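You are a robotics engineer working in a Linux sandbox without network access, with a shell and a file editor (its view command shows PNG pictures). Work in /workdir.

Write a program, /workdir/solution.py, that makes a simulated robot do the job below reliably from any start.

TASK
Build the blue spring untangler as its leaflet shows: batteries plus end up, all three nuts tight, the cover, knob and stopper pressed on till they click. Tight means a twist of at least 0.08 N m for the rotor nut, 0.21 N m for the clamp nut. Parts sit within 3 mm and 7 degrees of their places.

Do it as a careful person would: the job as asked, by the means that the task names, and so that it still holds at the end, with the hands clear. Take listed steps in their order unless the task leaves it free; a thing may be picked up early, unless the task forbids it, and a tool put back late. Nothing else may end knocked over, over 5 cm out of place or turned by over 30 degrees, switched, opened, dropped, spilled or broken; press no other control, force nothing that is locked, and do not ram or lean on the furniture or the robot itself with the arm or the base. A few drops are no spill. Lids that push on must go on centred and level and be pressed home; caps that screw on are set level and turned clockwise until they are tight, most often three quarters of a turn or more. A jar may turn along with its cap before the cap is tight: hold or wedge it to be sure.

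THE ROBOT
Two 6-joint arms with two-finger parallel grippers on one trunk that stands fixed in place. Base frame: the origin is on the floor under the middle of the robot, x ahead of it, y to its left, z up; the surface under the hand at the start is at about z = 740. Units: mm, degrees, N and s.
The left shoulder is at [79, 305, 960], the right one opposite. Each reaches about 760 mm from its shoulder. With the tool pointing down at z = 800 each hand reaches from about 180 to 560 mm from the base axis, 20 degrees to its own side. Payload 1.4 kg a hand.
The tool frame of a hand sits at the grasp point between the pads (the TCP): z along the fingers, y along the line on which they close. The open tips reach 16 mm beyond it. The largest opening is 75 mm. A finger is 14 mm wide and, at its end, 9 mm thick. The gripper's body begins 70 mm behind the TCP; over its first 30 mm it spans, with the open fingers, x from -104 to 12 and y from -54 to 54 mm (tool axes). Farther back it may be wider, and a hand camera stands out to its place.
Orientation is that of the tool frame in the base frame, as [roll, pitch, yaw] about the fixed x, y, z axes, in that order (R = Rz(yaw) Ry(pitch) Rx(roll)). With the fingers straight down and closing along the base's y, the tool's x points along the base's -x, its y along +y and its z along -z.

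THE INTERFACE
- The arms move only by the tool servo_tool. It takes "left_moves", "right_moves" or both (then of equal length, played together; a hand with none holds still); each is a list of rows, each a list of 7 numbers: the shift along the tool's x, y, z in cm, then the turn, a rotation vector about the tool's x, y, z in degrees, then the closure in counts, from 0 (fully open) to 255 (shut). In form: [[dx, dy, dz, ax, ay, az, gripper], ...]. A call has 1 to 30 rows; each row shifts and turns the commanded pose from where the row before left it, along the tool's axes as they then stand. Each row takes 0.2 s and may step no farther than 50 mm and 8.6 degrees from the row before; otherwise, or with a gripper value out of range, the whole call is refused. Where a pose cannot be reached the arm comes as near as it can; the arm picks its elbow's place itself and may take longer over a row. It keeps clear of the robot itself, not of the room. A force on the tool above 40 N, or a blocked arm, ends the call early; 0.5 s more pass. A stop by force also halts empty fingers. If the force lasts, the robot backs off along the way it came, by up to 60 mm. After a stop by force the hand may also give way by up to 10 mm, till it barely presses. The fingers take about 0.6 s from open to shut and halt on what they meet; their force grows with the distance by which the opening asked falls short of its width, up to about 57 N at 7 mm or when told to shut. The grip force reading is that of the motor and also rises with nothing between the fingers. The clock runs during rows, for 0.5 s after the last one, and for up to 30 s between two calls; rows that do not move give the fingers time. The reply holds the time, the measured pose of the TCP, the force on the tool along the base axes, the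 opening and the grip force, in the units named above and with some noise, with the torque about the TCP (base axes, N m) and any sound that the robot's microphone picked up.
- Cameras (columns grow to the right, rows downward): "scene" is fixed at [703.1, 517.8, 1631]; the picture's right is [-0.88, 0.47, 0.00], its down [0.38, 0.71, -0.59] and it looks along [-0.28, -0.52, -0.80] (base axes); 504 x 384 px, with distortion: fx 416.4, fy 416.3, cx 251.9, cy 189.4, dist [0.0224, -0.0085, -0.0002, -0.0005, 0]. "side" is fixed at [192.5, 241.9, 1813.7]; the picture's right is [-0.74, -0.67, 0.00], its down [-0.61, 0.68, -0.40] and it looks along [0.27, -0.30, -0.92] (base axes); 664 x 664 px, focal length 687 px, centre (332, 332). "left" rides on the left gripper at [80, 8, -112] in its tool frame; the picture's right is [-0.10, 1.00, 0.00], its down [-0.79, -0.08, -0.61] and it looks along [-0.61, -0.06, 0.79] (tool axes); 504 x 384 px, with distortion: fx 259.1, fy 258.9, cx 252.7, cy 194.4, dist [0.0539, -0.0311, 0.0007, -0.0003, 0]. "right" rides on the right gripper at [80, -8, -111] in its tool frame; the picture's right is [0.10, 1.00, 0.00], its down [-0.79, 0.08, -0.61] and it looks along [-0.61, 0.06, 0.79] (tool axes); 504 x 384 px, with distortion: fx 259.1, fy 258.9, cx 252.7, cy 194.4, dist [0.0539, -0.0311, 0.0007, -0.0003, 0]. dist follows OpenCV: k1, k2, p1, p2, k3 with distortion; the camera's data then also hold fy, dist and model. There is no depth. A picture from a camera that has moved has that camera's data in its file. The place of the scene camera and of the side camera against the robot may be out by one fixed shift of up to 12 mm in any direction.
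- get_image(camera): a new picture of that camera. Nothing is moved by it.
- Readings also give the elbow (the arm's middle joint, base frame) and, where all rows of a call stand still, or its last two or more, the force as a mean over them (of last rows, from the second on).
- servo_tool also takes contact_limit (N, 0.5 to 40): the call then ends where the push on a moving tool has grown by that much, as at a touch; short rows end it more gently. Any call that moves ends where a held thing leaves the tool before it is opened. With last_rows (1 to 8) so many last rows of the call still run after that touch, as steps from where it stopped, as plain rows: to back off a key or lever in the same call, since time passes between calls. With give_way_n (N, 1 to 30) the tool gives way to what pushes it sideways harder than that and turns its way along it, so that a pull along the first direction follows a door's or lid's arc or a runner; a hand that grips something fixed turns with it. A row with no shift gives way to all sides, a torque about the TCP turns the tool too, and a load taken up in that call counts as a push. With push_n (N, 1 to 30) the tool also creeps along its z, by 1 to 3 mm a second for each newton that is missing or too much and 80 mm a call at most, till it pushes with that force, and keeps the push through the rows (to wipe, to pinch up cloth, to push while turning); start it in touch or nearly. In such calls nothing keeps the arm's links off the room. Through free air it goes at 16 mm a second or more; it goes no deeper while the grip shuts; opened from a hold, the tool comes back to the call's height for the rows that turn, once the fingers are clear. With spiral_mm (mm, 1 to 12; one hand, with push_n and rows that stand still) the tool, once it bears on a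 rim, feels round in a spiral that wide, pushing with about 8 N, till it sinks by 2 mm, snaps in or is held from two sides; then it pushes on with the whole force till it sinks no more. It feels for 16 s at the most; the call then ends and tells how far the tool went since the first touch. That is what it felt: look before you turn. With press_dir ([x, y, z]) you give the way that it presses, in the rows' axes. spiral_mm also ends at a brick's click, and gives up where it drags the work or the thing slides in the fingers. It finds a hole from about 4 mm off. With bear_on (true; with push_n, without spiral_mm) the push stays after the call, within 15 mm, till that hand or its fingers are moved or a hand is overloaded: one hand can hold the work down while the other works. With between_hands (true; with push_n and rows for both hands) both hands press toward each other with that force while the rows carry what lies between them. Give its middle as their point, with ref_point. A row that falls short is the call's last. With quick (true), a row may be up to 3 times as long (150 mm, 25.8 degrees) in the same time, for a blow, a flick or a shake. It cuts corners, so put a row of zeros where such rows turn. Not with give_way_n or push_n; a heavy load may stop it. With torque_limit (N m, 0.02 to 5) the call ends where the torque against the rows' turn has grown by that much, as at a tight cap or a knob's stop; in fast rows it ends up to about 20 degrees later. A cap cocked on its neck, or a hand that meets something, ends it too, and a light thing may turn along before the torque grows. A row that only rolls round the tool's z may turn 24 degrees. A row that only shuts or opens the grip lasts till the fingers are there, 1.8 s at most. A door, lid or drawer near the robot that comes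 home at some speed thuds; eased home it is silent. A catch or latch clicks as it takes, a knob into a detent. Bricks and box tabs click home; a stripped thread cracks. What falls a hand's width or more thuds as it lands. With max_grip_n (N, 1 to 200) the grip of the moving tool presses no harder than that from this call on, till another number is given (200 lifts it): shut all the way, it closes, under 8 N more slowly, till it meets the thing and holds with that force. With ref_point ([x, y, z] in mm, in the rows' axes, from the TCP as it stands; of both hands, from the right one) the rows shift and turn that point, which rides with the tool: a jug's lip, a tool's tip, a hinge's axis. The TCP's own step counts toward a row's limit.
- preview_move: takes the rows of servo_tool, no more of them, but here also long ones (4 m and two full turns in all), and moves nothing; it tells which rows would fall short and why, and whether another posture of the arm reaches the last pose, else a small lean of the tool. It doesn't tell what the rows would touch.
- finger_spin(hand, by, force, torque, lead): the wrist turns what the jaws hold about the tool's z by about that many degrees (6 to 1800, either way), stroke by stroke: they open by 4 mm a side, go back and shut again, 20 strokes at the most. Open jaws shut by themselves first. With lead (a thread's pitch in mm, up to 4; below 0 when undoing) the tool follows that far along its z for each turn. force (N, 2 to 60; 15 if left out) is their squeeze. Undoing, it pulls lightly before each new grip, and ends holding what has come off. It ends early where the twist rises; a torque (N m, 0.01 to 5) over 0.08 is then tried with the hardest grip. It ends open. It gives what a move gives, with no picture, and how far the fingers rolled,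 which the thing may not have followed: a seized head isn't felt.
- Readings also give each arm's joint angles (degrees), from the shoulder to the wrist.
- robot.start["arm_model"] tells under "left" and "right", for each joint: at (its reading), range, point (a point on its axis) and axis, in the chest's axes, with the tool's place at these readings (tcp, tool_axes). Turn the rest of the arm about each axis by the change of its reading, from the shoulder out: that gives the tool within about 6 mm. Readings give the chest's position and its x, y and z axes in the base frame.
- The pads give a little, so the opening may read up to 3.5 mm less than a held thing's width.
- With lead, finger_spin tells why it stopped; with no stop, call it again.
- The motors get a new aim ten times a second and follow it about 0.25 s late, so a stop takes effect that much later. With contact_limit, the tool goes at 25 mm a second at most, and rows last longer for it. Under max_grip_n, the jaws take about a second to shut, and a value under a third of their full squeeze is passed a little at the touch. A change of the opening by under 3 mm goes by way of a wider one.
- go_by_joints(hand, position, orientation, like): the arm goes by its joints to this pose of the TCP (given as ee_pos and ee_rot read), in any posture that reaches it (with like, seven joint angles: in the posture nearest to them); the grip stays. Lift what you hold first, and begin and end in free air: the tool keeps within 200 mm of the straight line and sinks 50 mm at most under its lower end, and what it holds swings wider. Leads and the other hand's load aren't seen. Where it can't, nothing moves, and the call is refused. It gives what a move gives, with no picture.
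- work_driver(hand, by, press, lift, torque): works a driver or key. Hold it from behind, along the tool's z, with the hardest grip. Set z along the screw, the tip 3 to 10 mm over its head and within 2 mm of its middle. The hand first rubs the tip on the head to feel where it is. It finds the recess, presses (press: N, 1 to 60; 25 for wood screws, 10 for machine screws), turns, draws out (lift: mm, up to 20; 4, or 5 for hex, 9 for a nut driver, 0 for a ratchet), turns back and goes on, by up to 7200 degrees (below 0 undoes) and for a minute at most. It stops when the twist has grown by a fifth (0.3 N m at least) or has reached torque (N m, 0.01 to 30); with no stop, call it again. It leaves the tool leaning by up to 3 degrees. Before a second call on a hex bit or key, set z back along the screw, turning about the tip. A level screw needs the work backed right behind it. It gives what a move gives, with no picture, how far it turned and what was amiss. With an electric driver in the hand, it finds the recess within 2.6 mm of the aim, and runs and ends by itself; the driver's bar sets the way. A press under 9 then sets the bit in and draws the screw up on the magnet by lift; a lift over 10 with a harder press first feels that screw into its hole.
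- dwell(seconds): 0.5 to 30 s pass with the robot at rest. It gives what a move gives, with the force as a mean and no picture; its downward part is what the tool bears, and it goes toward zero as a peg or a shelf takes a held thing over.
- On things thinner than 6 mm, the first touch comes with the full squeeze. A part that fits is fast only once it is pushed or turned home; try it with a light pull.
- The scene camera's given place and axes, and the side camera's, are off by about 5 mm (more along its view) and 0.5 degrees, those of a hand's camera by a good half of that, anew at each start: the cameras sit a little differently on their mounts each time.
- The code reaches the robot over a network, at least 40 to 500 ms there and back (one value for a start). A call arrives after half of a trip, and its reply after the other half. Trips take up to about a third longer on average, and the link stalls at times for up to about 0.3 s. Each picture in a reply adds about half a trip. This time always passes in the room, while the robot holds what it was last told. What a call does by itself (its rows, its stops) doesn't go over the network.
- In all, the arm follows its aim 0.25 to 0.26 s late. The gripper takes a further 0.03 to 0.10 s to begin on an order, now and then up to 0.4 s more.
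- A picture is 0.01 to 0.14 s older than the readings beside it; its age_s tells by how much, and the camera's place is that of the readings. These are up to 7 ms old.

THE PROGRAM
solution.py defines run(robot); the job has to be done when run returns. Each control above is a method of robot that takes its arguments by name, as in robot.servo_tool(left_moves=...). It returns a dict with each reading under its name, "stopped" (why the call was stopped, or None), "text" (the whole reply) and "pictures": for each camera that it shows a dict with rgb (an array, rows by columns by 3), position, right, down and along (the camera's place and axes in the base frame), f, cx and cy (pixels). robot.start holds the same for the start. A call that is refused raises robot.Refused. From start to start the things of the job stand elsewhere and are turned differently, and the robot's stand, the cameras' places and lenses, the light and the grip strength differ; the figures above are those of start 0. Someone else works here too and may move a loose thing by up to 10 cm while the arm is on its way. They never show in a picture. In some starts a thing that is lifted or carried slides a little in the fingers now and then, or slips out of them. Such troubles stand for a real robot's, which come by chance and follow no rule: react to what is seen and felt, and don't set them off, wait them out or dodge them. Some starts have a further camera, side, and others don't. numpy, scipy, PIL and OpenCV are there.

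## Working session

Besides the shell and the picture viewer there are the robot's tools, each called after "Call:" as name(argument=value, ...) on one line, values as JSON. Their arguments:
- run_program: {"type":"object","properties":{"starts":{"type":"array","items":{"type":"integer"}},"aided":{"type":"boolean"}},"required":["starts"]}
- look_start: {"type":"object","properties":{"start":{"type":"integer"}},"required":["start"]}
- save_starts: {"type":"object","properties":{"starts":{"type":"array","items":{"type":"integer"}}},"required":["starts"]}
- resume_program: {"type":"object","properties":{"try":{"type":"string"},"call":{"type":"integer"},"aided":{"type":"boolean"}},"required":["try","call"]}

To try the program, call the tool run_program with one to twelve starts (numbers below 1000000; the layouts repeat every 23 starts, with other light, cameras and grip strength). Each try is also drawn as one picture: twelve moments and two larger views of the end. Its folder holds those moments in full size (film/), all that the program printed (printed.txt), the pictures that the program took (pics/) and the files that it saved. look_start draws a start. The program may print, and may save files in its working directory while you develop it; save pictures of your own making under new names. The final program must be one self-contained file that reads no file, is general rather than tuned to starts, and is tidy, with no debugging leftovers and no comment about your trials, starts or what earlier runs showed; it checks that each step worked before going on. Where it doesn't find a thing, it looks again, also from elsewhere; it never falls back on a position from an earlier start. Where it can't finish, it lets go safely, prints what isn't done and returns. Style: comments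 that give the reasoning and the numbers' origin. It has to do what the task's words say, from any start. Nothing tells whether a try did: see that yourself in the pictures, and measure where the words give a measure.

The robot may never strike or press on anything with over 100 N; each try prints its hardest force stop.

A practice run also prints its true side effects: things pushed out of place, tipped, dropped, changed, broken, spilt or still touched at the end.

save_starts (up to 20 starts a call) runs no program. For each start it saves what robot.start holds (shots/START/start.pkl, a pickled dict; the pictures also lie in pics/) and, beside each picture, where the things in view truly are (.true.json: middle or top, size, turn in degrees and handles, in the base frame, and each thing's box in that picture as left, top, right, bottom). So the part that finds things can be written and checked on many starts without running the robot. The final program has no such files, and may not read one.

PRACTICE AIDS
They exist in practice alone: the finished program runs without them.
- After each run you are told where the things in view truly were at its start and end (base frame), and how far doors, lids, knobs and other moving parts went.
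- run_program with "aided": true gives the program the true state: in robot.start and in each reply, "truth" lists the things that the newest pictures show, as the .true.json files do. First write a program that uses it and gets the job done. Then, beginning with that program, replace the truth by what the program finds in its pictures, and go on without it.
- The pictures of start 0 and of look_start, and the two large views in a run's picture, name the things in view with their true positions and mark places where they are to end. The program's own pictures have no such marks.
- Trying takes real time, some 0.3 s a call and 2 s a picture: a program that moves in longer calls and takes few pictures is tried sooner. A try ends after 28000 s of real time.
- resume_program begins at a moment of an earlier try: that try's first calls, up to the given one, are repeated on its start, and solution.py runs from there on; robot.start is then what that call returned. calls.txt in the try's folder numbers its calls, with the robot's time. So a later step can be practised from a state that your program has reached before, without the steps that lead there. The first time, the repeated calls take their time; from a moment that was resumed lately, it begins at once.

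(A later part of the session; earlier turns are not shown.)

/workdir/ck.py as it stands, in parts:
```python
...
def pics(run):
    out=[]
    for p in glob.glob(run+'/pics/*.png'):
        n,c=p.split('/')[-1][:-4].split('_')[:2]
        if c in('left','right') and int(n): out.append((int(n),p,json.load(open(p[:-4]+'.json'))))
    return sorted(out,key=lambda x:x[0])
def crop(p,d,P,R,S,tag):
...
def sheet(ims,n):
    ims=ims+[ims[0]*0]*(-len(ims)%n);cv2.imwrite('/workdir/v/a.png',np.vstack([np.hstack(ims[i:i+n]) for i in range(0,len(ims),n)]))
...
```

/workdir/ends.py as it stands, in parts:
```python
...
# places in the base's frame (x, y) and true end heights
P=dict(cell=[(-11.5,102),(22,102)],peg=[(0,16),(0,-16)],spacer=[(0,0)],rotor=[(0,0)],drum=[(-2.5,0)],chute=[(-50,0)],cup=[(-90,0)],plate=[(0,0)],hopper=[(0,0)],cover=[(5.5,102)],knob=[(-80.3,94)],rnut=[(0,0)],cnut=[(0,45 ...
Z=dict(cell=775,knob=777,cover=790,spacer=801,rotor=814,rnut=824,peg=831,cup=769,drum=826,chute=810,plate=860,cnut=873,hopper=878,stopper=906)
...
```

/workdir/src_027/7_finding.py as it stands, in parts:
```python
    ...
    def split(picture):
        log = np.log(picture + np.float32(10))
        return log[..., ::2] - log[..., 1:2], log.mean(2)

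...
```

Call:
run_program(starts=[209,211,213,214,216,218,220,222,223,225,228,229], aided=false)

```text
start 209: the program ran to its end; ended at 3060 s after 1221 calls; force stops 0; side effects: none; picture: runs/028_start209/film.png
truly, at the start (base frame, mm): battery cell middle [561.0, 133.0, 765.0], turned -85.0 degrees; beater peg middle [571.0, -413.0, 756.0], turned 75.0 degrees; battery cell middle [313.0, 110.0, 765.0], turned -9.0 degrees; beater peg middle [293.0, -452.0, 756.0], turned 176.0 degrees; spacer ring middle [368.0, -124.0, 745.0], turned -18.0 degrees; beater rotor middle [621.0, 231.0, 748.0], turned -85.0 degrees; untangler drum middle [709.0, -426.0, 770.0], turned -72.0 degrees; outlet chute middle [421.0, 51.0, 754.0], turned -68.0 degrees; spring cup middle [423.0, 153.0, 759.0], turned 35.0 degrees; drum plate middle [571.0, -289.0, 744.0], turned 89.0 degrees; feed hopper middle [326.0, -206.0, 761.0], turned 90.0 degrees; battery cover middle [562.0, 39.0, 754.0], turned -85.0 degrees; speed knob middle [302.0, -3.0, 749.0], turned -138.0 degrees; rotor nut middle [432.0, -458.0, 749.0], turned -135.0 degrees; clamp nut middle [365.0, 73.0, 748.0], turned -91.0 degrees; clamp nut middle [375.0, -5.0, 748.0], turned -35.0 degrees
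truly, at the end (base frame, mm): battery cell middle [556.0, -43.0, 775.0], turned -114.0 degrees; beater peg middle [535.0, -129.0, 831.0], turned -179.0 degrees; battery cell middle [523.0, -43.0, 775.0], turned -91.0 degrees; beater peg middle [535.0, -161.0, 831.0], turned 19.0 degrees; spacer ring middle [534.0, -145.0, 801.0], turned 44.0 degrees; beater rotor middle [535.0, -145.0, 814.0], turned -90.0 degrees; untangler drum middle [531.0, -144.0, 826.0], turned -90.0 degrees; outlet chute middle [484.0, -145.0, 810.0], turned -91.0 degrees; spring cup middle [445.0, -145.0, 769.0], turned 90.0 degrees; drum plate middle [534.0, -145.0, 860.0], turned 90.0 degrees; feed hopper middle [535.0, -145.0, 878.0], turned 16.0 degrees; battery cover middle [540.0, -43.0, 790.0], turned -91.0 degrees; speed knob middle [454.0, -51.0, 777.0], turned -126.0 degrees; rotor nut middle [535.0, -145.0, 824.0], turned -24.0 degrees; clamp nut middle [535.0, -190.0, 873.0], turned -134.0 degrees; clamp nut middle [535.0, -100.0, 873.0], turned -54.0 degrees
The battery is in its place.
The battery is in its place.
The speed knob has clicked home.
The battery cover has clicked home.
The spacer is in its place.
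The rotor is in its place.
The rotor nut is tight: 0.11 N m or more.
The rotor nut is in its place.
The peg is in its place.
The peg is in its place.
The cup is in its place.
The drum is in its place.
The chute is in its place.
The plate is in its place.
The clamp nut is in its place.
The clamp nut is tight: 0.25 N m or more.
The clamp nut is in its place.
The clamp nut is tight: 0.26 N m or more.
The hopper is in its place.
The stopper has clicked home.
The untangler is built.

start 211: the program ran to its end; ended at 3046 s after 1136 calls; force stops 0; side effects: none; picture: runs/028_start211/film.png
truly, at the start (base frame, mm): battery cell middle [442.0, 278.0, 765.0], turned 30.0 degrees; beater peg middle [634.0, -251.0, 756.0], turned 61.0 degrees; battery cell middle [569.0, 259.0, 765.0], turned 178.0 degrees; beater peg middle [602.0, -128.0, 765.0], turned 125.0 degrees; spacer ring middle [687.0, 367.0, 745.0], turned -161.0 degrees; beater rotor middle [343.0, 339.0, 748.0], turned -66.0 degrees; untangler drum middle [548.0, -226.0, 770.0], turned 60.0 degrees; outlet chute middle [292.0, -145.0, 754.0], turned -170.0 degrees; spring cup middle [569.0, 421.0, 759.0], turned -164.0 degrees; drum plate middle [566.0, -128.0, 744.0], turned 13.0 degrees; feed hopper middle [377.0, -266.0, 761.0], turned -91.0 degrees; battery cover middle [336.0, 52.0, 754.0], turned -177.0 degrees; speed knob middle [366.0, 203.0, 749.0], turned 169.0 degrees; rotor nut middle [355.0, 142.0, 749.0], turned 177.0 degrees; clamp nut middle [585.0, 350.0, 748.0], turned -103.0 degrees; clamp nut middle [301.0, -78.0, 748.0], turned -129.0 degrees
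truly, at the end (base frame, mm): battery cell middle [556.0, 157.0, 775.0], turned -20.0 degrees; beater peg middle [535.0, 70.0, 831.0], turned 133.0 degrees; battery cell middle [523.0, 157.0, 775.0], turned 159.0 degrees; beater peg middle [534.0, 38.0, 831.0], turned 92.0 degrees; spacer ring middle [534.0, 55.0, 801.0], turned -165.0 degrees; beater rotor middle [534.0, 54.0, 814.0], turned -90.0 degrees; untangler drum middle [533.0, 53.0, 826.0], turned -91.0 degrees; outlet chute middle [484.0, 55.0, 810.0], turned -90.0 degrees; spring cup middle [445.0, 55.0, 769.0], turned -90.0 degrees; drum plate middle [534.0, 55.0, 860.0], turned 90.0 degrees; feed hopper middle [534.0, 54.0, 878.0], turned 9.0 degrees; battery cover middle [540.0, 157.0, 790.0], turned -91.0 degrees; speed knob middle [454.0, 149.0, 777.0], turned -153.0 degrees; rotor nut middle [534.0, 55.0, 824.0], turned 156.0 degrees; clamp nut middle [534.0, 100.0, 873.0], turned -160.0 degrees; clamp nut middle [534.0, 10.0, 873.0], turned -179.0 degrees
The battery is in its place.
The battery is in its place.
The speed knob has clicked home.
The battery cover has clicked home.
The spacer is in its place.
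The rotor is in its place.
The rotor nut is tight: 0.16 N m or more.
The rotor nut is in its place.
The peg is in its place.
The peg is in its place.
The cup is in its place.
The drum is in its place.
The chute is in its place.
The plate is in its place.
The clamp nut is in its place.
The clamp nut is tight: 0.26 N m or more.
The clamp nut is in its place.
The clamp nut is tight: 0.28 N m or more.
The hopper is in its place.
The stopper has clicked home.
The untangler is built.

start 213: the program ran to its end; ended at 3449 s after 1373 calls; force stops 0; side effects: none; picture: runs/028_start213/film.png
truly, at the start (base frame, mm): battery cell middle [516.0, 422.0, 765.0], turned -54.0 degrees; beater peg middle [447.0, -36.0, 756.0], turned 15.0 degrees; battery cell middle [503.0, 243.0, 765.0], turned -78.0 degrees; beater peg middle [390.0, 100.0, 756.0], turned -45.0 degrees; spacer ring middle [328.0, 301.0, 745.0], turned 125.0 degrees; beater rotor middle [713.0, 370.0, 748.0], turned 178.0 degrees; untangler drum middle [448.0, -247.0, 770.0], turned 69.0 degrees; outlet chute middle [302.0, -246.0, 754.0], turned -151.0 degrees; spring cup middle [424.0, 329.0, 759.0], turned 3.0 degrees; drum plate middle [691.0, -281.0, 744.0], turned -98.0 degrees; feed hopper middle [548.0, -89.0, 761.0], turned -98.0 degrees; battery cover middle [345.0, 178.0, 754.0], turned -122.0 degrees; speed knob middle [304.0, -28.0, 749.0], turned -147.0 degrees; rotor nut middle [676.0, -177.0, 749.0], turned 169.0 degrees; clamp nut middle [556.0, 260.0, 748.0], turned 75.0 degrees; clamp nut middle [359.0, 3.0, 748.0], turned -88.0 degrees
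truly, at the end (base frame, mm): battery cell middle [523.0, 157.0, 775.0], turned -88.0 degrees; beater peg middle [535.0, 71.0, 831.0], turned -18.0 degrees; battery cell middle [557.0, 157.0, 775.0], turned -157.0 degrees; beater peg middle [535.0, 39.0, 831.0], turned -25.0 degrees; spacer ring middle [535.0, 55.0, 801.0], turned -161.0 degrees; beater rotor middle [535.0, 55.0, 814.0], turned 89.0 degrees; untangler drum middle [534.0, 55.0, 826.0], turned -90.0 degrees; outlet chute middle [485.0, 55.0, 810.0], turned -90.0 degrees; spring cup middle [445.0, 55.0, 769.0], turned -90.0 degrees; drum plate middle [535.0, 55.0, 860.0], turned -91.0 degrees; feed hopper middle [535.0, 55.0, 878.0], turned -101.0 degrees; battery cover middle [540.0, 157.0, 790.0], turned -91.0 degrees; speed knob middle [454.0, 149.0, 777.0], turned -63.0 degrees; rotor nut middle [535.0, 55.0, 824.0], turned 160.0 degrees; clamp nut middle [535.0, 10.0, 873.0], turned 10.0 degrees; clamp nut middle [535.0, 100.0, 873.0], turned -115.0 degrees
The battery is in its place.
The battery is in its place.
The speed knob has clicked home.
The battery cover has clicked home.
The spacer is in its place.
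The rotor is in its place.
The rotor nut is tight: 0.12 N m or more.
The rotor nut is in its place.
Setback: out of reach
The peg is in its place.
The peg is in its place.
The cup is in its place.
Setback: the drum does not go in
The drum is in its place.
The chute is in its place.
The plate is in its place.
The clamp nut is in its place.
The clamp nut is tight: 0.26 N m or more.
The clamp nut is in its place.
The clamp nut is tight: 0.27 N m or more.
The hopper is in its place.
The stopper has clicked home.
The untangler is built.

start 214: the program ran to its end; ended at 2868 s after 1112 calls; force stops 0; side effects: none; picture: runs/028_start214/film.png
truly, at the start (base frame, mm): battery cell middle [673.0, 392.0, 765.0], turned 40.0 degrees; beater peg middle [280.0, 181.0, 756.0], turned 2.0 degrees; battery cell middle [558.0, 231.0, 765.0], turned -170.0 degrees; beater peg middle [587.0, -91.0, 756.0], turned 158.0 degrees; spacer ring middle [355.0, 330.0, 745.0], turned -20.0 degrees; beater rotor middle [449.0, 296.0, 748.0], turned 84.0 degrees; untangler drum middle [652.0, -199.0, 770.0], turned 113.0 degrees; outlet chute middle [313.0, -3.0, 754.0], turned 106.0 degrees; spring cup middle [587.0, 318.0, 759.0], turned -33.0 degrees; drum plate middle [541.0, -215.0, 744.0], turned -94.0 degrees; feed hopper middle [377.0, -260.0, 761.0], turned -176.0 degrees; battery cover middle [463.0, 385.0, 754.0], turned -136.0 degrees; speed knob middle [625.0, 86.0, 749.0], turned 146.0 degrees; rotor nut middle [308.0, 46.0, 749.0], turned 36.0 degrees; clamp nut middle [362.0, 212.0, 748.0], turned 104.0 degrees; clamp nut middle [328.0, 159.0, 748.0], turned -15.0 degrees
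truly, at the end (base frame, mm): battery cell middle [523.0, 157.0, 775.0], turned 18.0 degrees; beater peg middle [535.0, 71.0, 831.0], turned -33.0 degrees; battery cell middle [556.0, 157.0, 775.0], turned 145.0 degrees; beater peg middle [534.0, 39.0, 831.0], turned 164.0 degrees; spacer ring middle [534.0, 55.0, 801.0], turned 49.0 degrees; beater rotor middle [535.0, 55.0, 814.0], turned 90.0 degrees; untangler drum middle [533.0, 55.0, 826.0], turned -91.0 degrees; outlet chute middle [484.0, 55.0, 810.0], turned -90.0 degrees; spring cup middle [445.0, 55.0, 769.0], turned -90.0 degrees; drum plate middle [534.0, 55.0, 860.0], turned -90.0 degrees; feed hopper middle [534.0, 55.0, 878.0], turned 150.0 degrees; battery cover middle [540.0, 157.0, 790.0], turned -91.0 degrees; speed knob middle [454.0, 149.0, 777.0], turned -153.0 degrees; rotor nut middle [534.0, 55.0, 824.0], turned 127.0 degrees; clamp nut middle [535.0, 100.0, 873.0], turned 13.0 degrees; clamp nut middle [534.0, 10.0, 873.0], turned -100.0 degrees
The battery is in its place.
The battery is in its place.
The speed knob has clicked home.
The battery cover has clicked home.
The spacer is in its place.
The rotor is in its place.
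The rotor nut is tight: 0.14 N m or more.
The rotor nut is in its place.
The peg is in its place.
The peg is in its place.
The cup is in its place.
The drum is in its place.
The chute is in its place.
The plate is in its place.
The clamp nut is in its place.
The clamp nut is tight: 0.26 N m or more.
The clamp nut is in its place.
The clamp nut is tight: 0.26 N m or more.
The hopper is in its place.
The stopper has clicked home.
The untangler is built.

start 216: the program ran to its end; ended at 2958 s after 1150 calls; force stops 0; side effects: none; picture: runs/028_start216/film.png
truly, at the start (base frame, mm): battery cell middle [328.0, 108.0, 765.0], turned 101.0 degrees; beater peg middle [323.0, 211.0, 756.0], turned 89.0 degrees; battery cell middle [452.0, 330.0, 765.0], turned 87.0 degrees; beater peg middle [544.0, -48.0, 756.0], turned 158.0 degrees; spacer ring middle [379.0, 227.0, 745.0], turned 109.0 degrees; beater rotor middle [667.0, 399.0, 748.0], turned -108.0 degrees; untangler drum middle [658.0, -175.0, 770.0], turned 109.0 degrees; outlet chute middle [414.0, -179.0, 763.0], turned -86.0 degrees; spring cup middle [381.0, 329.0, 759.0], turned -114.0 degrees; drum plate middle [629.0, -278.0, 744.0], turned -174.0 degrees; feed hopper middle [548.0, -116.0, 761.0], turned -98.0 degrees; battery cover middle [552.0, 406.0, 754.0], turned -170.0 degrees; speed knob middle [533.0, 241.0, 749.0], turned -131.0 degrees; rotor nut middle [372.0, 119.0, 749.0], turned -168.0 degrees; clamp nut middle [366.0, 20.0, 748.0], turned 75.0 degrees; clamp nut middle [390.0, -232.0, 748.0], turned -7.0 degrees
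truly, at the end (base frame, mm): battery cell middle [557.0, 157.0, 775.0], turned -179.0 degrees; beater peg middle [535.0, 39.0, 831.0], turned -44.0 degrees; battery cell middle [523.0, 157.0, 775.0], turned 66.0 degrees; beater peg middle [535.0, 71.0, 831.0], turned -175.0 degrees; spacer ring middle [535.0, 56.0, 801.0], turned 47.0 degrees; beater rotor middle [535.0, 55.0, 814.0], turned -89.0 degrees; untangler drum middle [534.0, 55.0, 826.0], turned -90.0 degrees; outlet chute middle [484.0, 55.0, 810.0], turned -90.0 degrees; spring cup middle [445.0, 55.0, 769.0], turned -89.0 degrees; drum plate middle [535.0, 55.0, 860.0], turned -90.0 degrees; feed hopper middle [535.0, 55.0, 878.0], turned -83.0 degrees; battery cover middle [540.0, 157.0, 790.0], turned 90.0 degrees; speed knob middle [454.0, 149.0, 777.0], turned -102.0 degrees; rotor nut middle [535.0, 55.0, 824.0], turned -179.0 degrees; clamp nut middle [535.0, 100.0, 873.0], turned 42.0 degrees; clamp nut middle [535.0, 10.0, 873.0], turned 39.0 degrees
The battery is in its place.
The battery is in its place.
The speed knob has clicked home.
The battery cover has clicked home.
The spacer is in its place.
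The rotor is in its place.
The rotor nut is tight: 0.12 N m or more.
The rotor nut is in its place.
The peg is in its place.
The peg is in its place.
The cup is in its place.
The drum is in its place.
The chute is in its place.
The plate is in its place.
The clamp nut is in its place.
The clamp nut is tight: 0.26 N m or more.
The clamp nut is in its place.
The clamp nut is tight: 0.25 N m or more.
The hopper is in its place.
The stopper has clicked home.
The untangler is built.

start 218: the program ran to its end; ended at 2722 s after 997 calls; force stops 0; side effects: none; picture: runs/028_start218/film.png
truly, at the start (base frame, mm): battery cell middle [584.0, 49.0, 765.0], turned -170.0 degrees; beater peg middle [626.0, -206.0, 756.0], turned -43.0 degrees; battery cell middle [531.0, 88.0, 765.0], turned 66.0 degrees; beater peg middle [503.0, -306.0, 756.0], turned -34.0 degrees; spacer ring middle [457.0, 215.0, 745.0], turned -32.0 degrees; beater rotor middle [525.0, 183.0, 748.0], turned 145.0 degrees; untangler drum middle [584.0, -386.0, 770.0], turned 106.0 degrees; outlet chute middle [407.0, -446.0, 754.0], turned -9.0 degrees; spring cup middle [418.0, 71.0, 759.0], turned 102.0 degrees; drum plate middle [578.0, -289.0, 744.0], turned 2.0 degrees; feed hopper middle [371.0, -294.0, 770.0], turned 116.0 degrees; battery cover middle [355.0, -124.0, 754.0], turned -15.0 degrees; speed knob middle [726.0, 212.0, 749.0], turned 10.0 degrees; rotor nut middle [515.0, -488.0, 749.0], turned -80.0 degrees; clamp nut middle [306.0, 25.0, 748.0], turned -24.0 degrees; clamp nut middle [297.0, -267.0, 748.0], turned 166.0 degrees
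truly, at the end (base frame, mm): battery cell middle [523.0, -43.0, 775.0], turned -163.0 degrees; beater peg middle [534.0, -129.0, 831.0], turned 10.0 degrees; battery cell middle [556.0, -43.0, 775.0], turned 31.0 degrees; beater peg middle [535.0, -161.0, 831.0], turned 50.0 degrees; spacer ring middle [535.0, -146.0, 801.0], turned -73.0 degrees; beater rotor middle [535.0, -145.0, 814.0], turned 90.0 degrees; untangler drum middle [532.0, -145.0, 826.0], turned -89.0 degrees; outlet chute middle [484.0, -145.0, 810.0], turned -90.0 degrees; spring cup middle [445.0, -145.0, 769.0], turned 89.0 degrees; drum plate middle [535.0, -146.0, 860.0], turned 90.0 degrees; feed hopper middle [534.0, -146.0, 878.0], turned -150.0 degrees; battery cover middle [540.0, -43.0, 790.0], turned 89.0 degrees; speed knob middle [454.0, -51.0, 777.0], turned -35.0 degrees; rotor nut middle [535.0, -145.0, 824.0], turned 35.0 degrees; clamp nut middle [534.0, -190.0, 873.0], turned -75.0 degrees; clamp nut middle [535.0, -100.0, 873.0], turned -91.0 degrees
The battery is in its place.
The battery is in its place.
The speed knob has clicked home.
The battery cover has clicked home.
The spacer is in its place.
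The rotor is in its place.
The rotor nut is tight: 0.13 N m or more.
The rotor nut is in its place.
The peg is in its place.
The peg is in its place.
The cup is in its place.
The drum is in its place.
The chute is in its place.
The plate is in its place.
The clamp nut is in its place.
The clamp nut is tight: 0.28 N m or more.
The clamp nut is in its place.
The clamp nut is tight: 0.30 N m or more.
The hopper is in its place.
The stopper has clicked home.
The untangler is built.

start 220: the program ran to its end; ended at 2941 s after 999 calls; force stops 0; side effects: none; picture: runs/028_start220/film.png
truly, at the start (base frame, mm): battery cell middle [569.0, 392.0, 765.0], turned -174.0 degrees; beater peg middle [522.0, -62.0, 765.0], turned 111.0 degrees; battery cell middle [545.0, 251.0, 765.0], turned -17.0 degrees; beater peg middle [596.0, -154.0, 756.0], turned 59.0 degrees; spacer ring middle [653.0, 371.0, 745.0], turned -65.0 degrees; beater rotor middle [385.0, 346.0, 748.0], turned -109.0 degrees; untangler drum middle [526.0, -169.0, 770.0], turned -72.0 degrees; outlet chute middle [306.0, 200.0, 754.0], turned 34.0 degrees; spring cup middle [604.0, 294.0, 759.0], turned -170.0 degrees; drum plate middle [551.0, -67.0, 744.0], turned 4.0 degrees; feed hopper middle [439.0, -260.0, 761.0], turned -64.0 degrees; battery cover middle [425.0, 260.0, 754.0], turned -21.0 degrees; speed knob middle [489.0, 415.0, 749.0], turned 33.0 degrees; rotor nut middle [419.0, -53.0, 758.0], turned 130.0 degrees; clamp nut middle [344.0, 412.0, 748.0], turned -180.0 degrees; clamp nut middle [340.0, 6.0, 748.0], turned 23.0 degrees
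truly, at the end (base frame, mm): battery cell middle [523.0, 158.0, 775.0], turned 156.0 degrees; beater peg middle [535.0, 71.0, 831.0], turned 165.0 degrees; battery cell middle [556.0, 158.0, 775.0], turned 54.0 degrees; beater peg middle [535.0, 39.0, 831.0], turned 131.0 degrees; spacer ring middle [535.0, 56.0, 801.0], turned -77.0 degrees; beater rotor middle [535.0, 55.0, 814.0], turned 90.0 degrees; untangler drum middle [532.0, 54.0, 826.0], turned -90.0 degrees; outlet chute middle [485.0, 55.0, 810.0], turned -90.0 degrees; spring cup middle [444.0, 56.0, 769.0], turned 90.0 degrees; drum plate middle [534.0, 55.0, 861.0], turned -90.0 degrees; feed hopper middle [439.0, -260.0, 761.0], turned -64.0 degrees; battery cover middle [540.0, 157.0, 790.0], turned -91.0 degrees; speed knob middle [454.0, 149.0, 777.0], turned 53.0 degrees; rotor nut middle [535.0, 55.0, 824.0], turned 179.0 degrees; clamp nut middle [535.0, 100.0, 873.0], turned -109.0 degrees; clamp nut middle [515.0, 124.0, 799.0], turned -172.0 degrees
The battery is in its place.
The battery is in its place.
The speed knob has clicked home.
The battery cover has clicked home.
The spacer is in its place.
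The rotor is in its place.
The rotor nut is tight: 0.10 N m or more.
The rotor nut is in its place.
The peg is in its place.
The peg is in its place.
The cup is in its place.
The drum is in its place.
The chute is in its place.
The plate is in its place.
Setback: the clamp nut is not to be seen in its place
The clamp nut is in its place.
Giving up: not to be found: clamp nut
Not done: clamp nut (not tight), clamp nut, hopper, stopper

start 222: the program ran to its end; ended at 3334 s after 1175 calls; force stops 0; side effects: none; picture: runs/028_start222/film.png
truly, at the start (base frame, mm): battery cell middle [294.0, 123.0, 765.0], turned 54.0 degrees; beater peg middle [447.0, -281.0, 756.0], turned 46.0 degrees; battery cell middle [456.0, 385.0, 765.0], turned -141.0 degrees; beater peg middle [552.0, -133.0, 756.0], turned -115.0 degrees; spacer ring middle [410.0, 341.0, 745.0], turned 9.0 degrees; beater rotor middle [349.0, 326.0, 748.0], turned -179.0 degrees; untangler drum middle [565.0, -207.0, 770.0], turned 131.0 degrees; outlet chute middle [312.0, -176.0, 754.0], turned 24.0 degrees; spring cup middle [485.0, 324.0, 759.0], turned -3.0 degrees; drum plate middle [575.0, -71.0, 744.0], turned -3.0 degrees; feed hopper middle [517.0, -117.0, 757.0], turned 52.0 degrees; battery cover middle [604.0, 354.0, 754.0], turned -96.0 degrees; speed knob middle [291.0, 246.0, 749.0], turned 174.0 degrees; rotor nut middle [361.0, 63.0, 749.0], turned 147.0 degrees; clamp nut middle [313.0, 194.0, 748.0], turned 82.0 degrees; clamp nut middle [320.0, 0.0, 748.0], turned 94.0 degrees
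truly, at the end (base frame, mm): battery cell middle [557.0, 156.0, 775.0], turned -138.0 degrees; battery cell middle [523.0, 157.0, 775.0], turned -151.0 degrees; beater peg middle [535.0, 39.0, 831.0], turned -28.0 degrees; spacer ring middle [534.0, 55.0, 801.0], turned -60.0 degrees; beater rotor middle [535.0, 54.0, 814.0], turned 90.0 degrees; untangler drum middle [534.0, 55.0, 826.0], turned -92.0 degrees; outlet chute middle [484.0, 55.0, 810.0], turned -90.0 degrees; spring cup middle [445.0, 55.0, 769.0], turned -90.0 degrees; drum plate middle [535.0, 55.0, 860.0], turned 89.0 degrees; feed hopper middle [534.0, 55.0, 878.0], turned 89.0 degrees; battery cover middle [540.0, 157.0, 790.0], turned -90.0 degrees; speed knob middle [454.0, 149.0, 777.0], turned 125.0 degrees; rotor nut middle [535.0, 55.0, 824.0], turned -143.0 degrees; clamp nut middle [535.0, 10.0, 873.0], turned 36.0 degrees; clamp nut middle [535.0, 100.0, 873.0], turned 73.0 degrees; hopper stopper middle [534.0, 55.0, 906.0], turned -77.0 degrees
The battery is in its place.
Setback: the left arm was stopped: stopped in row 14 (left hand): the held thing left the tool; the commanded pose is now the measured one
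the battery has slipped from the fingers
The battery is in its place.
The speed knob has clicked home.
The battery cover has clicked home.
The spacer is in its place.
The rotor is in its place.
The rotor nut is tight: 0.12 N m or more.
The rotor nut is in its place.
The peg is in its place.
The peg is in its place.
The cup is in its place.
The drum is in its place.
The chute is in its place.
The plate is in its place.
The clamp nut is in its place.
The clamp nut is tight: 0.28 N m or more.
The clamp nut is in its place.
The clamp nut is tight: 0.30 N m or more.
The hopper is in its place.
The stopper has clicked home.
The untangler is built.

start 223: the program ran to its end; ended at 3155 s after 1204 calls; force stops 0; side effects: none; picture: runs/028_start223/film.png
truly, at the start (base frame, mm): battery cell middle [560.0, 314.0, 765.0], turned -107.0 degrees; beater peg middle [479.0, -38.0, 756.0], turned -173.0 degrees; battery cell middle [694.0, 405.0, 765.0], turned 173.0 degrees; beater peg middle [317.0, -261.0, 756.0], turned 140.0 degrees; spacer ring middle [583.0, 399.0, 745.0], turned -179.0 degrees; beater rotor middle [541.0, 254.0, 748.0], turned -69.0 degrees; untangler drum middle [729.0, -173.0, 770.0], turned 168.0 degrees; outlet chute middle [321.0, 11.0, 754.0], turned 172.0 degrees; spring cup middle [308.0, 116.0, 759.0], turned 43.0 degrees; drum plate middle [473.0, -284.0, 744.0], turned 164.0 degrees; feed hopper middle [580.0, -184.0, 761.0], turned -149.0 degrees; battery cover middle [393.0, 257.0, 754.0], turned 161.0 degrees; speed knob middle [376.0, 88.0, 749.0], turned -25.0 degrees; rotor nut middle [446.0, -189.0, 758.0], turned 66.0 degrees; clamp nut middle [315.0, 296.0, 748.0], turned 27.0 degrees; clamp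 nut middle [522.0, -117.0, 748.0], turned -100.0 degrees
truly, at the end (base frame, mm): battery cell middle [524.0, 157.0, 775.0], turned 72.0 degrees; beater peg middle [535.0, 39.0, 831.0], turned 109.0 degrees; battery cell middle [556.0, 157.0, 775.0], turned 107.0 degrees; beater peg middle [535.0, 71.0, 831.0], turned -135.0 degrees; spacer ring middle [535.0, 56.0, 801.0], turned 159.0 degrees; beater rotor middle [535.0, 55.0, 814.0], turned -90.0 degrees; untangler drum middle [534.0, 54.0, 826.0], turned -90.0 degrees; outlet chute middle [485.0, 55.0, 810.0], turned -90.0 degrees; spring cup middle [445.0, 55.0, 769.0], turned -91.0 degrees; drum plate middle [535.0, 55.0, 860.0], turned -90.0 degrees; feed hopper middle [535.0, 55.0, 878.0], turned -123.0 degrees; battery cover middle [540.0, 157.0, 790.0], turned 91.0 degrees; speed knob middle [454.0, 149.0, 777.0], turned 33.0 degrees; rotor nut middle [535.0, 55.0, 824.0], turned 105.0 degrees; clamp nut middle [535.0, 10.0, 873.0], turned -14.0 degrees; clamp nut middle [535.0, 100.0, 873.0], turned -147.0 degrees
Setback: the left arm was stopped: stopped in row 9 (left hand): the held thing left the tool; the commanded pose is now the measured one
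the battery has slipped from the fingers
The battery is in its place.
The battery is in its place.
The speed knob has clicked home.
The battery cover has clicked home.
The spacer is in its place.
The rotor is in its place.
The rotor nut is tight: 0.11 N m or more.
The rotor nut is in its place.
The peg is in its place.
The peg is in its place.
The cup is in its place.
The drum is in its place.
The chute is in its place.
The plate is in its place.
The clamp nut is in its place.
The clamp nut is tight: 0.25 N m or more.
The clamp nut is in its place.
The clamp nut is tight: 0.34 N m or more.
The hopper is in its place.
The stopper has clicked home.
The untangler is built.

start 225: the program ran to its end; ended at 2922 s after 1075 calls; force stops 0; side effects: none; picture: runs/028_start225/film.png
truly, at the start (base frame, mm): battery cell middle [428.0, 136.0, 765.0], turned -47.0 degrees; beater peg middle [572.0, -396.0, 756.0], turned -56.0 degrees; battery cell middle [546.0, 144.0, 765.0], turned -35.0 degrees; beater peg middle [298.0, -267.0, 756.0], turned 21.0 degrees; spacer ring middle [483.0, 69.0, 745.0], turned -33.0 degrees; beater rotor middle [370.0, 23.0, 748.0], turned -177.0 degrees; untangler drum middle [583.0, -481.0, 770.0], turned -34.0 degrees; outlet chute middle [460.0, -447.0, 754.0], turned -45.0 degrees; spring cup middle [313.0, 132.0, 759.0], turned -59.0 degrees; drum plate middle [587.0, -276.0, 744.0], turned -16.0 degrees; feed hopper middle [505.0, -274.0, 761.0], turned 10.0 degrees; battery cover middle [574.0, 37.0, 754.0], turned -102.0 degrees; speed knob middle [368.0, -200.0, 749.0], turned -155.0 degrees; rotor nut middle [378.0, -123.0, 749.0], turned 79.0 degrees; clamp nut middle [616.0, -176.0, 748.0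], turned -115.0 degrees; clamp nut middle [312.0, -48.0, 748.0], turned -52.0 degrees
truly, at the end (base frame, mm): battery cell middle [556.0, -43.0, 775.0], turned -85.0 degrees; beater peg middle [535.0, -129.0, 831.0], turned 43.0 degrees; battery cell middle [523.0, -43.0, 775.0], turned -35.0 degrees; beater peg middle [535.0, -161.0, 831.0], turned -13.0 degrees; spacer ring middle [534.0, -145.0, 801.0], turned -74.0 degrees; beater rotor middle [534.0, -145.0, 814.0], turned -90.0 degrees; untangler drum middle [532.0, -144.0, 826.0], turned -91.0 degrees; outlet chute middle [484.0, -145.0, 810.0], turned -90.0 degrees; spring cup middle [445.0, -144.0, 769.0], turned -90.0 degrees; drum plate middle [534.0, -145.0, 860.0], turned 90.0 degrees; feed hopper middle [534.0, -145.0, 878.0], turned 30.0 degrees; battery cover middle [540.0, -43.0, 790.0], turned -91.0 degrees; speed knob middle [454.0, -51.0, 777.0], turned -104.0 degrees; rotor nut middle [535.0, -145.0, 824.0], turned 139.0 degrees; clamp nut middle [535.0, -190.0, 873.0], turned -120.0 degrees; clamp nut middle [535.0, -100.0, 873.0], turned -101.0 degrees
The battery is in its place.
The battery is in its place.
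The speed knob has clicked home.
The battery cover has clicked home.
The spacer is in its place.
The rotor is in its place.
The rotor nut is tight: 0.16 N m or more.
The rotor nut is in its place.
The peg is in its place.
The peg is in its place.
The cup is in its place.
The drum is in its place.
The chute is in its place.
The plate is in its place.
The clamp nut is in its place.
The clamp nut is tight: 0.25 N m or more.
The clamp nut is in its place.
The clamp nut is tight: 0.26 N m or more.
The hopper is in its place.
The stopper has clicked home.
The untangler is built.

start 228: the program ran to its end; ended at 3457 s after 1294 calls; force stops 0; side effects: none; picture: runs/028_start228/film.png
truly, at the start (base frame, mm): battery cell middle [476.0, 326.0, 765.0], turned 52.0 degrees; beater peg middle [563.0, -294.0, 756.0], turned 48.0 degrees; battery cell middle [334.0, 120.0, 765.0], turned -16.0 degrees; beater peg middle [449.0, -336.0, 756.0], turned -154.0 degrees; spacer ring middle [497.0, 160.0, 745.0], turned -124.0 degrees; beater rotor middle [558.0, 230.0, 748.0], turned -67.0 degrees; untangler drum middle [524.0, -352.0, 770.0], turned 180.0 degrees; outlet chute middle [306.0, -216.0, 754.0], turned 131.0 degrees; spring cup middle [642.0, 243.0, 759.0], turned 93.0 degrees; drum plate middle [564.0, -225.0, 744.0], turned 16.0 degrees; feed hopper middle [576.0, -230.0, 770.0], turned -65.0 degrees; battery cover middle [320.0, 324.0, 754.0], turned 122.0 degrees; speed knob middle [561.0, 131.0, 749.0], turned -66.0 degrees; rotor nut middle [338.0, -72.0, 749.0], turned -13.0 degrees; clamp nut middle [311.0, 219.0, 748.0], turned 36.0 degrees; clamp nut middle [326.0, -117.0, 748.0], turned 16.0 degrees
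truly, at the end (base frame, mm): battery cell middle [522.0, 57.0, 775.0], turned 29.0 degrees; beater peg middle [534.0, -62.0, 831.0], turned 33.0 degrees; battery cell middle [556.0, 57.0, 775.0], turned 36.0 degrees; beater peg middle [534.0, -30.0, 831.0], turned -29.0 degrees; spacer ring middle [534.0, -45.0, 801.0], turned -112.0 degrees; beater rotor middle [534.0, -46.0, 814.0], turned -90.0 degrees; untangler drum middle [533.0, -45.0, 826.0], turned -90.0 degrees; outlet chute middle [484.0, -45.0, 810.0], turned -90.0 degrees; spring cup middle [444.0, -45.0, 769.0], turned 90.0 degrees; drum plate middle [534.0, -45.0, 860.0], turned 89.0 degrees; feed hopper middle [534.0, -45.0, 878.0], turned -50.0 degrees; battery cover middle [540.0, 56.0, 790.0], turned 89.0 degrees; speed knob middle [454.0, 49.0, 777.0], turned -118.0 degrees; rotor nut middle [534.0, -45.0, 824.0], turned -103.0 degrees; clamp nut middle [534.0, -91.0, 873.0], turned -34.0 degrees; clamp nut middle [535.0, -1.0, 873.0], turned -4.0 degrees
The battery is in its place.
The battery is in its place.
Setback: the speed knob does not click
The speed knob has clicked home.
The battery cover has clicked home.
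The spacer is in its place.
The rotor is in its place.
The rotor nut is tight: 0.13 N m or more.
The rotor nut is in its place.
The peg is in its place.
The peg is in its place.
The cup is in its place.
The drum is in its place.
The chute is in its place.
The plate is in its place.
The clamp nut is in its place.
The clamp nut is tight: 0.27 N m or more.
The clamp nut is in its place.
The clamp nut is tight: 0.25 N m or more.
The hopper is in its place.
The stopper has clicked home.
The untangler is built.

start 229: the program ran to its end; ended at 3561 s after 1299 calls; force stops 0; side effects: none; picture: runs/028_start229/film.png
truly, at the start (base frame, mm): battery cell middle [468.0, 313.0, 765.0], turned -137.0 degrees; beater peg middle [507.0, -293.0, 756.0], turned -21.0 degrees; battery cell middle [586.0, 133.0, 765.0], turned -77.0 degrees; beater peg middle [324.0, -213.0, 756.0], turned 96.0 degrees; spacer ring middle [330.0, 229.0, 745.0], turned -83.0 degrees; beater rotor middle [684.0, 318.0, 748.0], turned 102.0 degrees; untangler drum middle [548.0, -379.0, 770.0], turned 160.0 degrees; outlet chute middle [371.0, -348.0, 754.0], turned -108.0 degrees; spring cup middle [494.0, 148.0, 759.0], turned 17.0 degrees; drum plate middle [558.0, -197.0, 744.0], turned -6.0 degrees; feed hopper middle [534.0, -191.0, 770.0], turned -153.0 degrees; battery cover middle [393.0, 157.0, 754.0], turned 18.0 degrees; speed knob middle [328.0, 139.0, 749.0], turned 138.0 degrees; rotor nut middle [359.0, -47.0, 749.0], turned -93.0 degrees; clamp nut middle [373.0, -105.0, 748.0], turned -10.0 degrees; clamp nut middle [267.0, -38.0, 748.0], turned 57.0 degrees
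truly, at the end (base frame, mm): battery cell middle [557.0, 44.0, 775.0], turned 166.0 degrees; beater peg middle [528.0, -40.0, 831.0], turned 40.0 degrees; battery cell middle [524.0, 47.0, 775.0], turned 167.0 degrees; beater peg middle [526.0, -72.0, 831.0], turned 81.0 degrees; spacer ring middle [526.0, -56.0, 801.0], turned -139.0 degrees; beater rotor middle [527.0, -56.0, 814.0], turned -94.0 degrees; untangler drum middle [525.0, -55.0, 826.0], turned -95.0 degrees; outlet chute middle [477.0, -52.0, 810.0], turned -95.0 degrees; spring cup middle [437.0, -49.0, 769.0], turned 86.0 degrees; drum plate middle [527.0, -56.0, 860.0], turned 85.0 degrees; feed hopper middle [527.0, -56.0, 878.0], turned -133.0 degrees; battery cover middle [541.0, 45.0, 790.0], turned 85.0 degrees; speed knob middle [454.0, 45.0, 777.0], turned -148.0 degrees; rotor nut middle [527.0, -56.0, 824.0], turned -138.0 degrees; clamp nut middle [531.0, -11.0, 873.0], turned -52.0 degrees; clamp nut middle [523.0, -101.0, 873.0], turned -69.0 degrees
Setback: the left arm was stopped: stopped in row 13 (left hand): the held thing left the tool; the commanded pose is now the measured one
the battery has slipped from the fingers
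The battery is in its place.
Setback: the battery is not where it was
Setback: the left arm was stopped: stopped in row 10 (left hand): the held thing left the tool; the commanded pose is now the measured one
the battery has slipped from the fingers
The battery is in its place.
The speed knob has clicked home.
The battery cover has clicked home.
The spacer is in its place.
The rotor is in its place.
The rotor nut is tight: 0.18 N m or more.
The rotor nut is in its place.
The peg is in its place.
The peg is in its place.
The cup is in its place.
The drum is in its place.
The chute is in its place.
Setback: the plate is not to be made out in the hand
The plate is in its place.
The clamp nut is in its place.
The clamp nut is tight: 0.26 N m or more.
The clamp nut is in its place.
The clamp nut is tight: 0.24 N m or more.
The hopper is in its place.
The stopper has clicked home.
The untangler is built.
```

```bash
cd /workdir && cat > ends28.txt <<'EOF'
209 cell 556 -43 775 0;peg 535 -129 831 0;cell 523 -43 775 0;peg 535 -161 831 0;spacer 534 -145 801 0;rotor 535 -145 814 -90;drum 531 -144 826 -90;chute 484 -145 810 -91;cup 445 -145 769 90;plate 534 -145 860 90;hopper 535 -145 878 0;cover 540 -43 790 -91;knob 454 -51 777 0;rnut 535 -145 824 0;cnut 535 -190 873 0;cnut 535 -100 873 0
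211 cell 556 157 775 0;peg 535 70 831 0;cell 523 157 775 0;peg 534 38 831 0;spacer 534 55 801 0;rotor 534 54 814 -90;drum 533 53 826 -91;chute 484 55 810 -90;cup 445 55 769 -90;plate 534 55 860 90;hopper 534 54 878 0;cover 540 157 790 -91;knob 454 149 777 0;rnut 534 55 824 0;cnut 534 100 873 0;cnut 534 10 873 0
213 cell 523 157 775 0;peg 535 71 831 0;cell 557 157 775 0;peg 535 39 831 0;spacer 535 55 801 0;rotor 535 55 814 89;drum 534 55 826 -90;chute 485 55 810 -90;cup 445 55 769 -90;plate 535 55 860 -91;hopper 535 55 878 0;cover 540 157 790 -91;knob 454 149 777 0;rnut 535 55 824 0;cnut 535 10 873 0;cnut 535 100 873 0
214 cell 523 157 775 0;peg 535 71 831 0;cell 556 157 775 0;peg 534 39 831 0;spacer 534 55 801 0;rotor 535 55 814 90;drum 533 55 826 -91;chute 484 55 810 -90;cup 445 55 769 -90;plate 534 55 860 -90;hopper 534 55 878 0;cover 540 157 790 -91;knob 454 149 777 0;rnut 534 55 824 0;cnut 535 100 873 0;cnut 534 10 873 0
216 cell 557 157 775 0;peg 535 39 831 0;cell 523 157 775 0;peg 535 71 831 0;spacer 535 56 801 0;rotor 535 55 814 -89;drum 534 55 826 -90;chute 484 55 810 -90;cup 445 55 769 -89;plate 535 55 860 -90;hopper 535 55 878 0;cover 540 157 790 90;knob 454 149 777 0;rnut 535 55 824 0;cnut 535 100 873 0;cnut 535 10 873 0
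218 cell 523 -43 775 0;peg 534 -129 831 0;cell 556 -43 775 0;peg 535 -161 831 0;spacer 535 -146 801 0;rotor 535 -145 814 90;drum 532 -145 826 -89;chute 484 -145 810 -90;cup 445 -145 769 89;plate 535 -146 860 90;hopper 534 -146 878 0;cover 540 -43 790 89;knob 454 -51 777 0;rnut 535 -145 824 0;cnut 534 -190 873 0;cnut 535 -100 873 0
222 cell 557 156 775 0;cell 523 157 775 0;peg 535 39 831 0;spacer 534 55 801 0;rotor 535 54 814 90;drum 534 55 826 -92;chute 484 55 810 -90;cup 445 55 769 -90;plate 535 55 860 89;hopper 534 55 878 0;cover 540 157 790 -90;knob 454 149 777 0;rnut 535 55 824 0;cnut 535 10 873 0;cnut 535 100 873 0;stopper 534 55 906 0
223 cell 524 157 775 0;peg 535 39 831 0;cell 556 157 775 0;peg 535 71 831 0;spacer 535 56 801 0;rotor 535 55 814 -90;drum 534 54 826 -90;chute 485 55 810 -90;cup 445 55 769 -91;plate 535 55 860 -90;hopper 535 55 878 0;cover 540 157 790 91;knob 454 149 777 0;rnut 535 55 824 0;cnut 535 10 873 0;cnut 535 100 873 0
225 cell 556 -43 775 0;peg 535 -129 831 0;cell 523 -43 775 0;peg 535 -161 831 0;spacer 534 -145 801 0;rotor 534 -145 814 -90;drum 532 -144 826 -91;chute 484 -145 810 -90;cup 445 -144 769 -90;plate 534 -145 860 90;hopper 534 -145 878 0;cover 540 -43 790 -91;knob 454 -51 777 0;rnut 535 -145 824 0;cnut 535 -190 873 0;cnut 535 -100 873 0
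228 cell 522 57 775 0;peg 534 -62 831 0;cell 556 57 775 0;peg 534 -30 831 0;spacer 534 -45 801 0;rotor 534 -46 814 -90;drum 533 -45 826 -90;chute 484 -45 810 -90;cup 444 -45 769 90;plate 534 -45 860 89;hopper 534 -45 878 0;cover 540 56 790 89;knob 454 49 777 0;rnut 534 -45 824 0;cnut 534 -91 873 0;cnut 535 -1 873 0
229 cell 557 44 775 0;peg 528 -40 831 0;cell 524 47 775 0;peg 526 -72 831 0;spacer 526 -56 801 0;rotor 527 -56 814 -94;drum 525 -55 826 -95;chute 477 -52 810 -95;cup 437 -49 769 86;plate 527 -56 860 85;hopper 527 -56 878 0;cover 541 45 790 85;knob 454 45 777 0;rnut 527 -56 824 0;cnut 531 -11 873 0;cnut 523 -101 873 0
EOF
sed -i 's/drum=\[(-2.5,0)\]/drum=[(-2,0)]/' ends.py; python3 ends.py ends28.txt
python3 - <<'EOF'
import sys; sys.argv=['x','ends28.txt']
exec(open('ck.py').read().split("if __name__")[0])
run='runs/028_start220'; ims=[]
P=[x for x in pics(run) if x[0]>800]
print([(x[0],x[1].split('_')[-1][0]) for x in P])
for n,p,d in P:
    im=crop(p,d,[530,105,850],85,225,f"{n}{p.split('_')[-1][0]}")
    if im is not None: ims.append(im)
print(len(ims)); sheet(ims[:48],8)
EOF
```

```text
209 base [ 535. -145.] yaw 0.1 worst xy 2.2 drum  worst z 0.0  worst turn 1.1 chute  unlisted ['stopper']
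211 base [534.  55.] yaw -0.1 worst xy 2.2 drum  worst z 0.0  worst turn 0.9 drum  unlisted ['stopper']
213 base [535.  55.] yaw 0.1 worst xy 1.0 drum  worst z 0.0  worst turn 1.1 rotor  unlisted ['stopper']
214 base [534.5  55. ] yaw -0.3 worst xy 1.0 cell  worst z 0.0  worst turn 0.7 drum  unlisted ['stopper']
216 base [535.  55.] yaw 0.1 worst xy 1.0 chute  worst z 0.0  worst turn 0.9 rotor  unlisted ['stopper']
218 base [ 534.5 -145. ] yaw -0.3 worst xy 1.1 spacer  worst z 0.0  worst turn 1.3 drum  unlisted ['stopper']
222 base [535.  55.] yaw 0.1 worst xy 1.1 cell  worst z 0.0  worst turn 2.1 drum  unlisted ['peg']
223 base [535.  55.] yaw 0.1 worst xy 1.4 drum  worst z 0.0  worst turn 1.1 cup  unlisted ['stopper']
225 base [ 535. -145.] yaw 0.1 worst xy 1.4 drum  worst z 0.0  worst turn 1.1 drum  unlisted ['stopper']
228 base [534.5 -46. ] yaw -0.4 worst xy 2.0 cell  worst z 0.0  worst turn 0.6 plate  unlisted ['stopper']
229 base [527. -56.] yaw -4.9 worst xy 1.1 knob  worst z 0.0  worst turn 0.9 rotor  unlisted ['stopper']
[(805, 'l'), (808, 'r'), (811, 'l'), (813, 'l'), (816, 'r'), (818, 'l'), (820, 'r'), (822, 'l'), (824, 'r'), (827, 'l'), (830, 'r'), (832, 'r'), (834, 'l'), (836, 'r'), (839, 'l'), (841, 'r'), (844, 'r'), (846, 'l'), (849, 'l'), (851, 'l'), (854, 'l'), (856, 'l'), (858, 'r'), (860, 'r'), (862, 'l'), (865, 'r'), (867, 'r'), (869, 'r'), (871, 'r'), (874, 'l'), (876, 'l'), (879, 'l'), (881, 'l'), (884, 'l'), (888, 'l'), (890, 'l'), (892, 'l'), (895, 'l'), (898, 'r'), (899, 'l'), (901, 'r'), (902, 'l'), (908, 'r'), (909, 'l'), (913, 'l'), (917, 'l'), (928, 'l'), (939, 'l'), (950, 'l'), (960, 'l'), (967, 'l'), (972, 'l'), (978, 'r'), (980, 'r'), (983, 'l'), (985, 'l'), (987, 'l'), (990, 'l'), (993, 'r'), (995, 'r'), (997, 'l'), (1000, 'r'), (1002, 'r'),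 (1004, 'l'), (1006, 'l'), (1008, 'r'), (1010, 'l'), (1012, 'r'), (1014, 'r'), (1016, 'l'), (1019, 'l'), (1021, 'l'), (1023, 'r'), (1025, 'r'), (1027, 'l'), (1030, 'l'), (1032, 'l'), (1035, 'l'), (1037, 'r'), (1039, 'l'), (1041, 'l'), (1043, 'r'), (1045, 'r'), (1048, 'l'), (1051, 'r'), (1053, 'r'), (1055, 'l'), (1057, 'r'), (1059, 'l'), (1061, 'r')]
78
```

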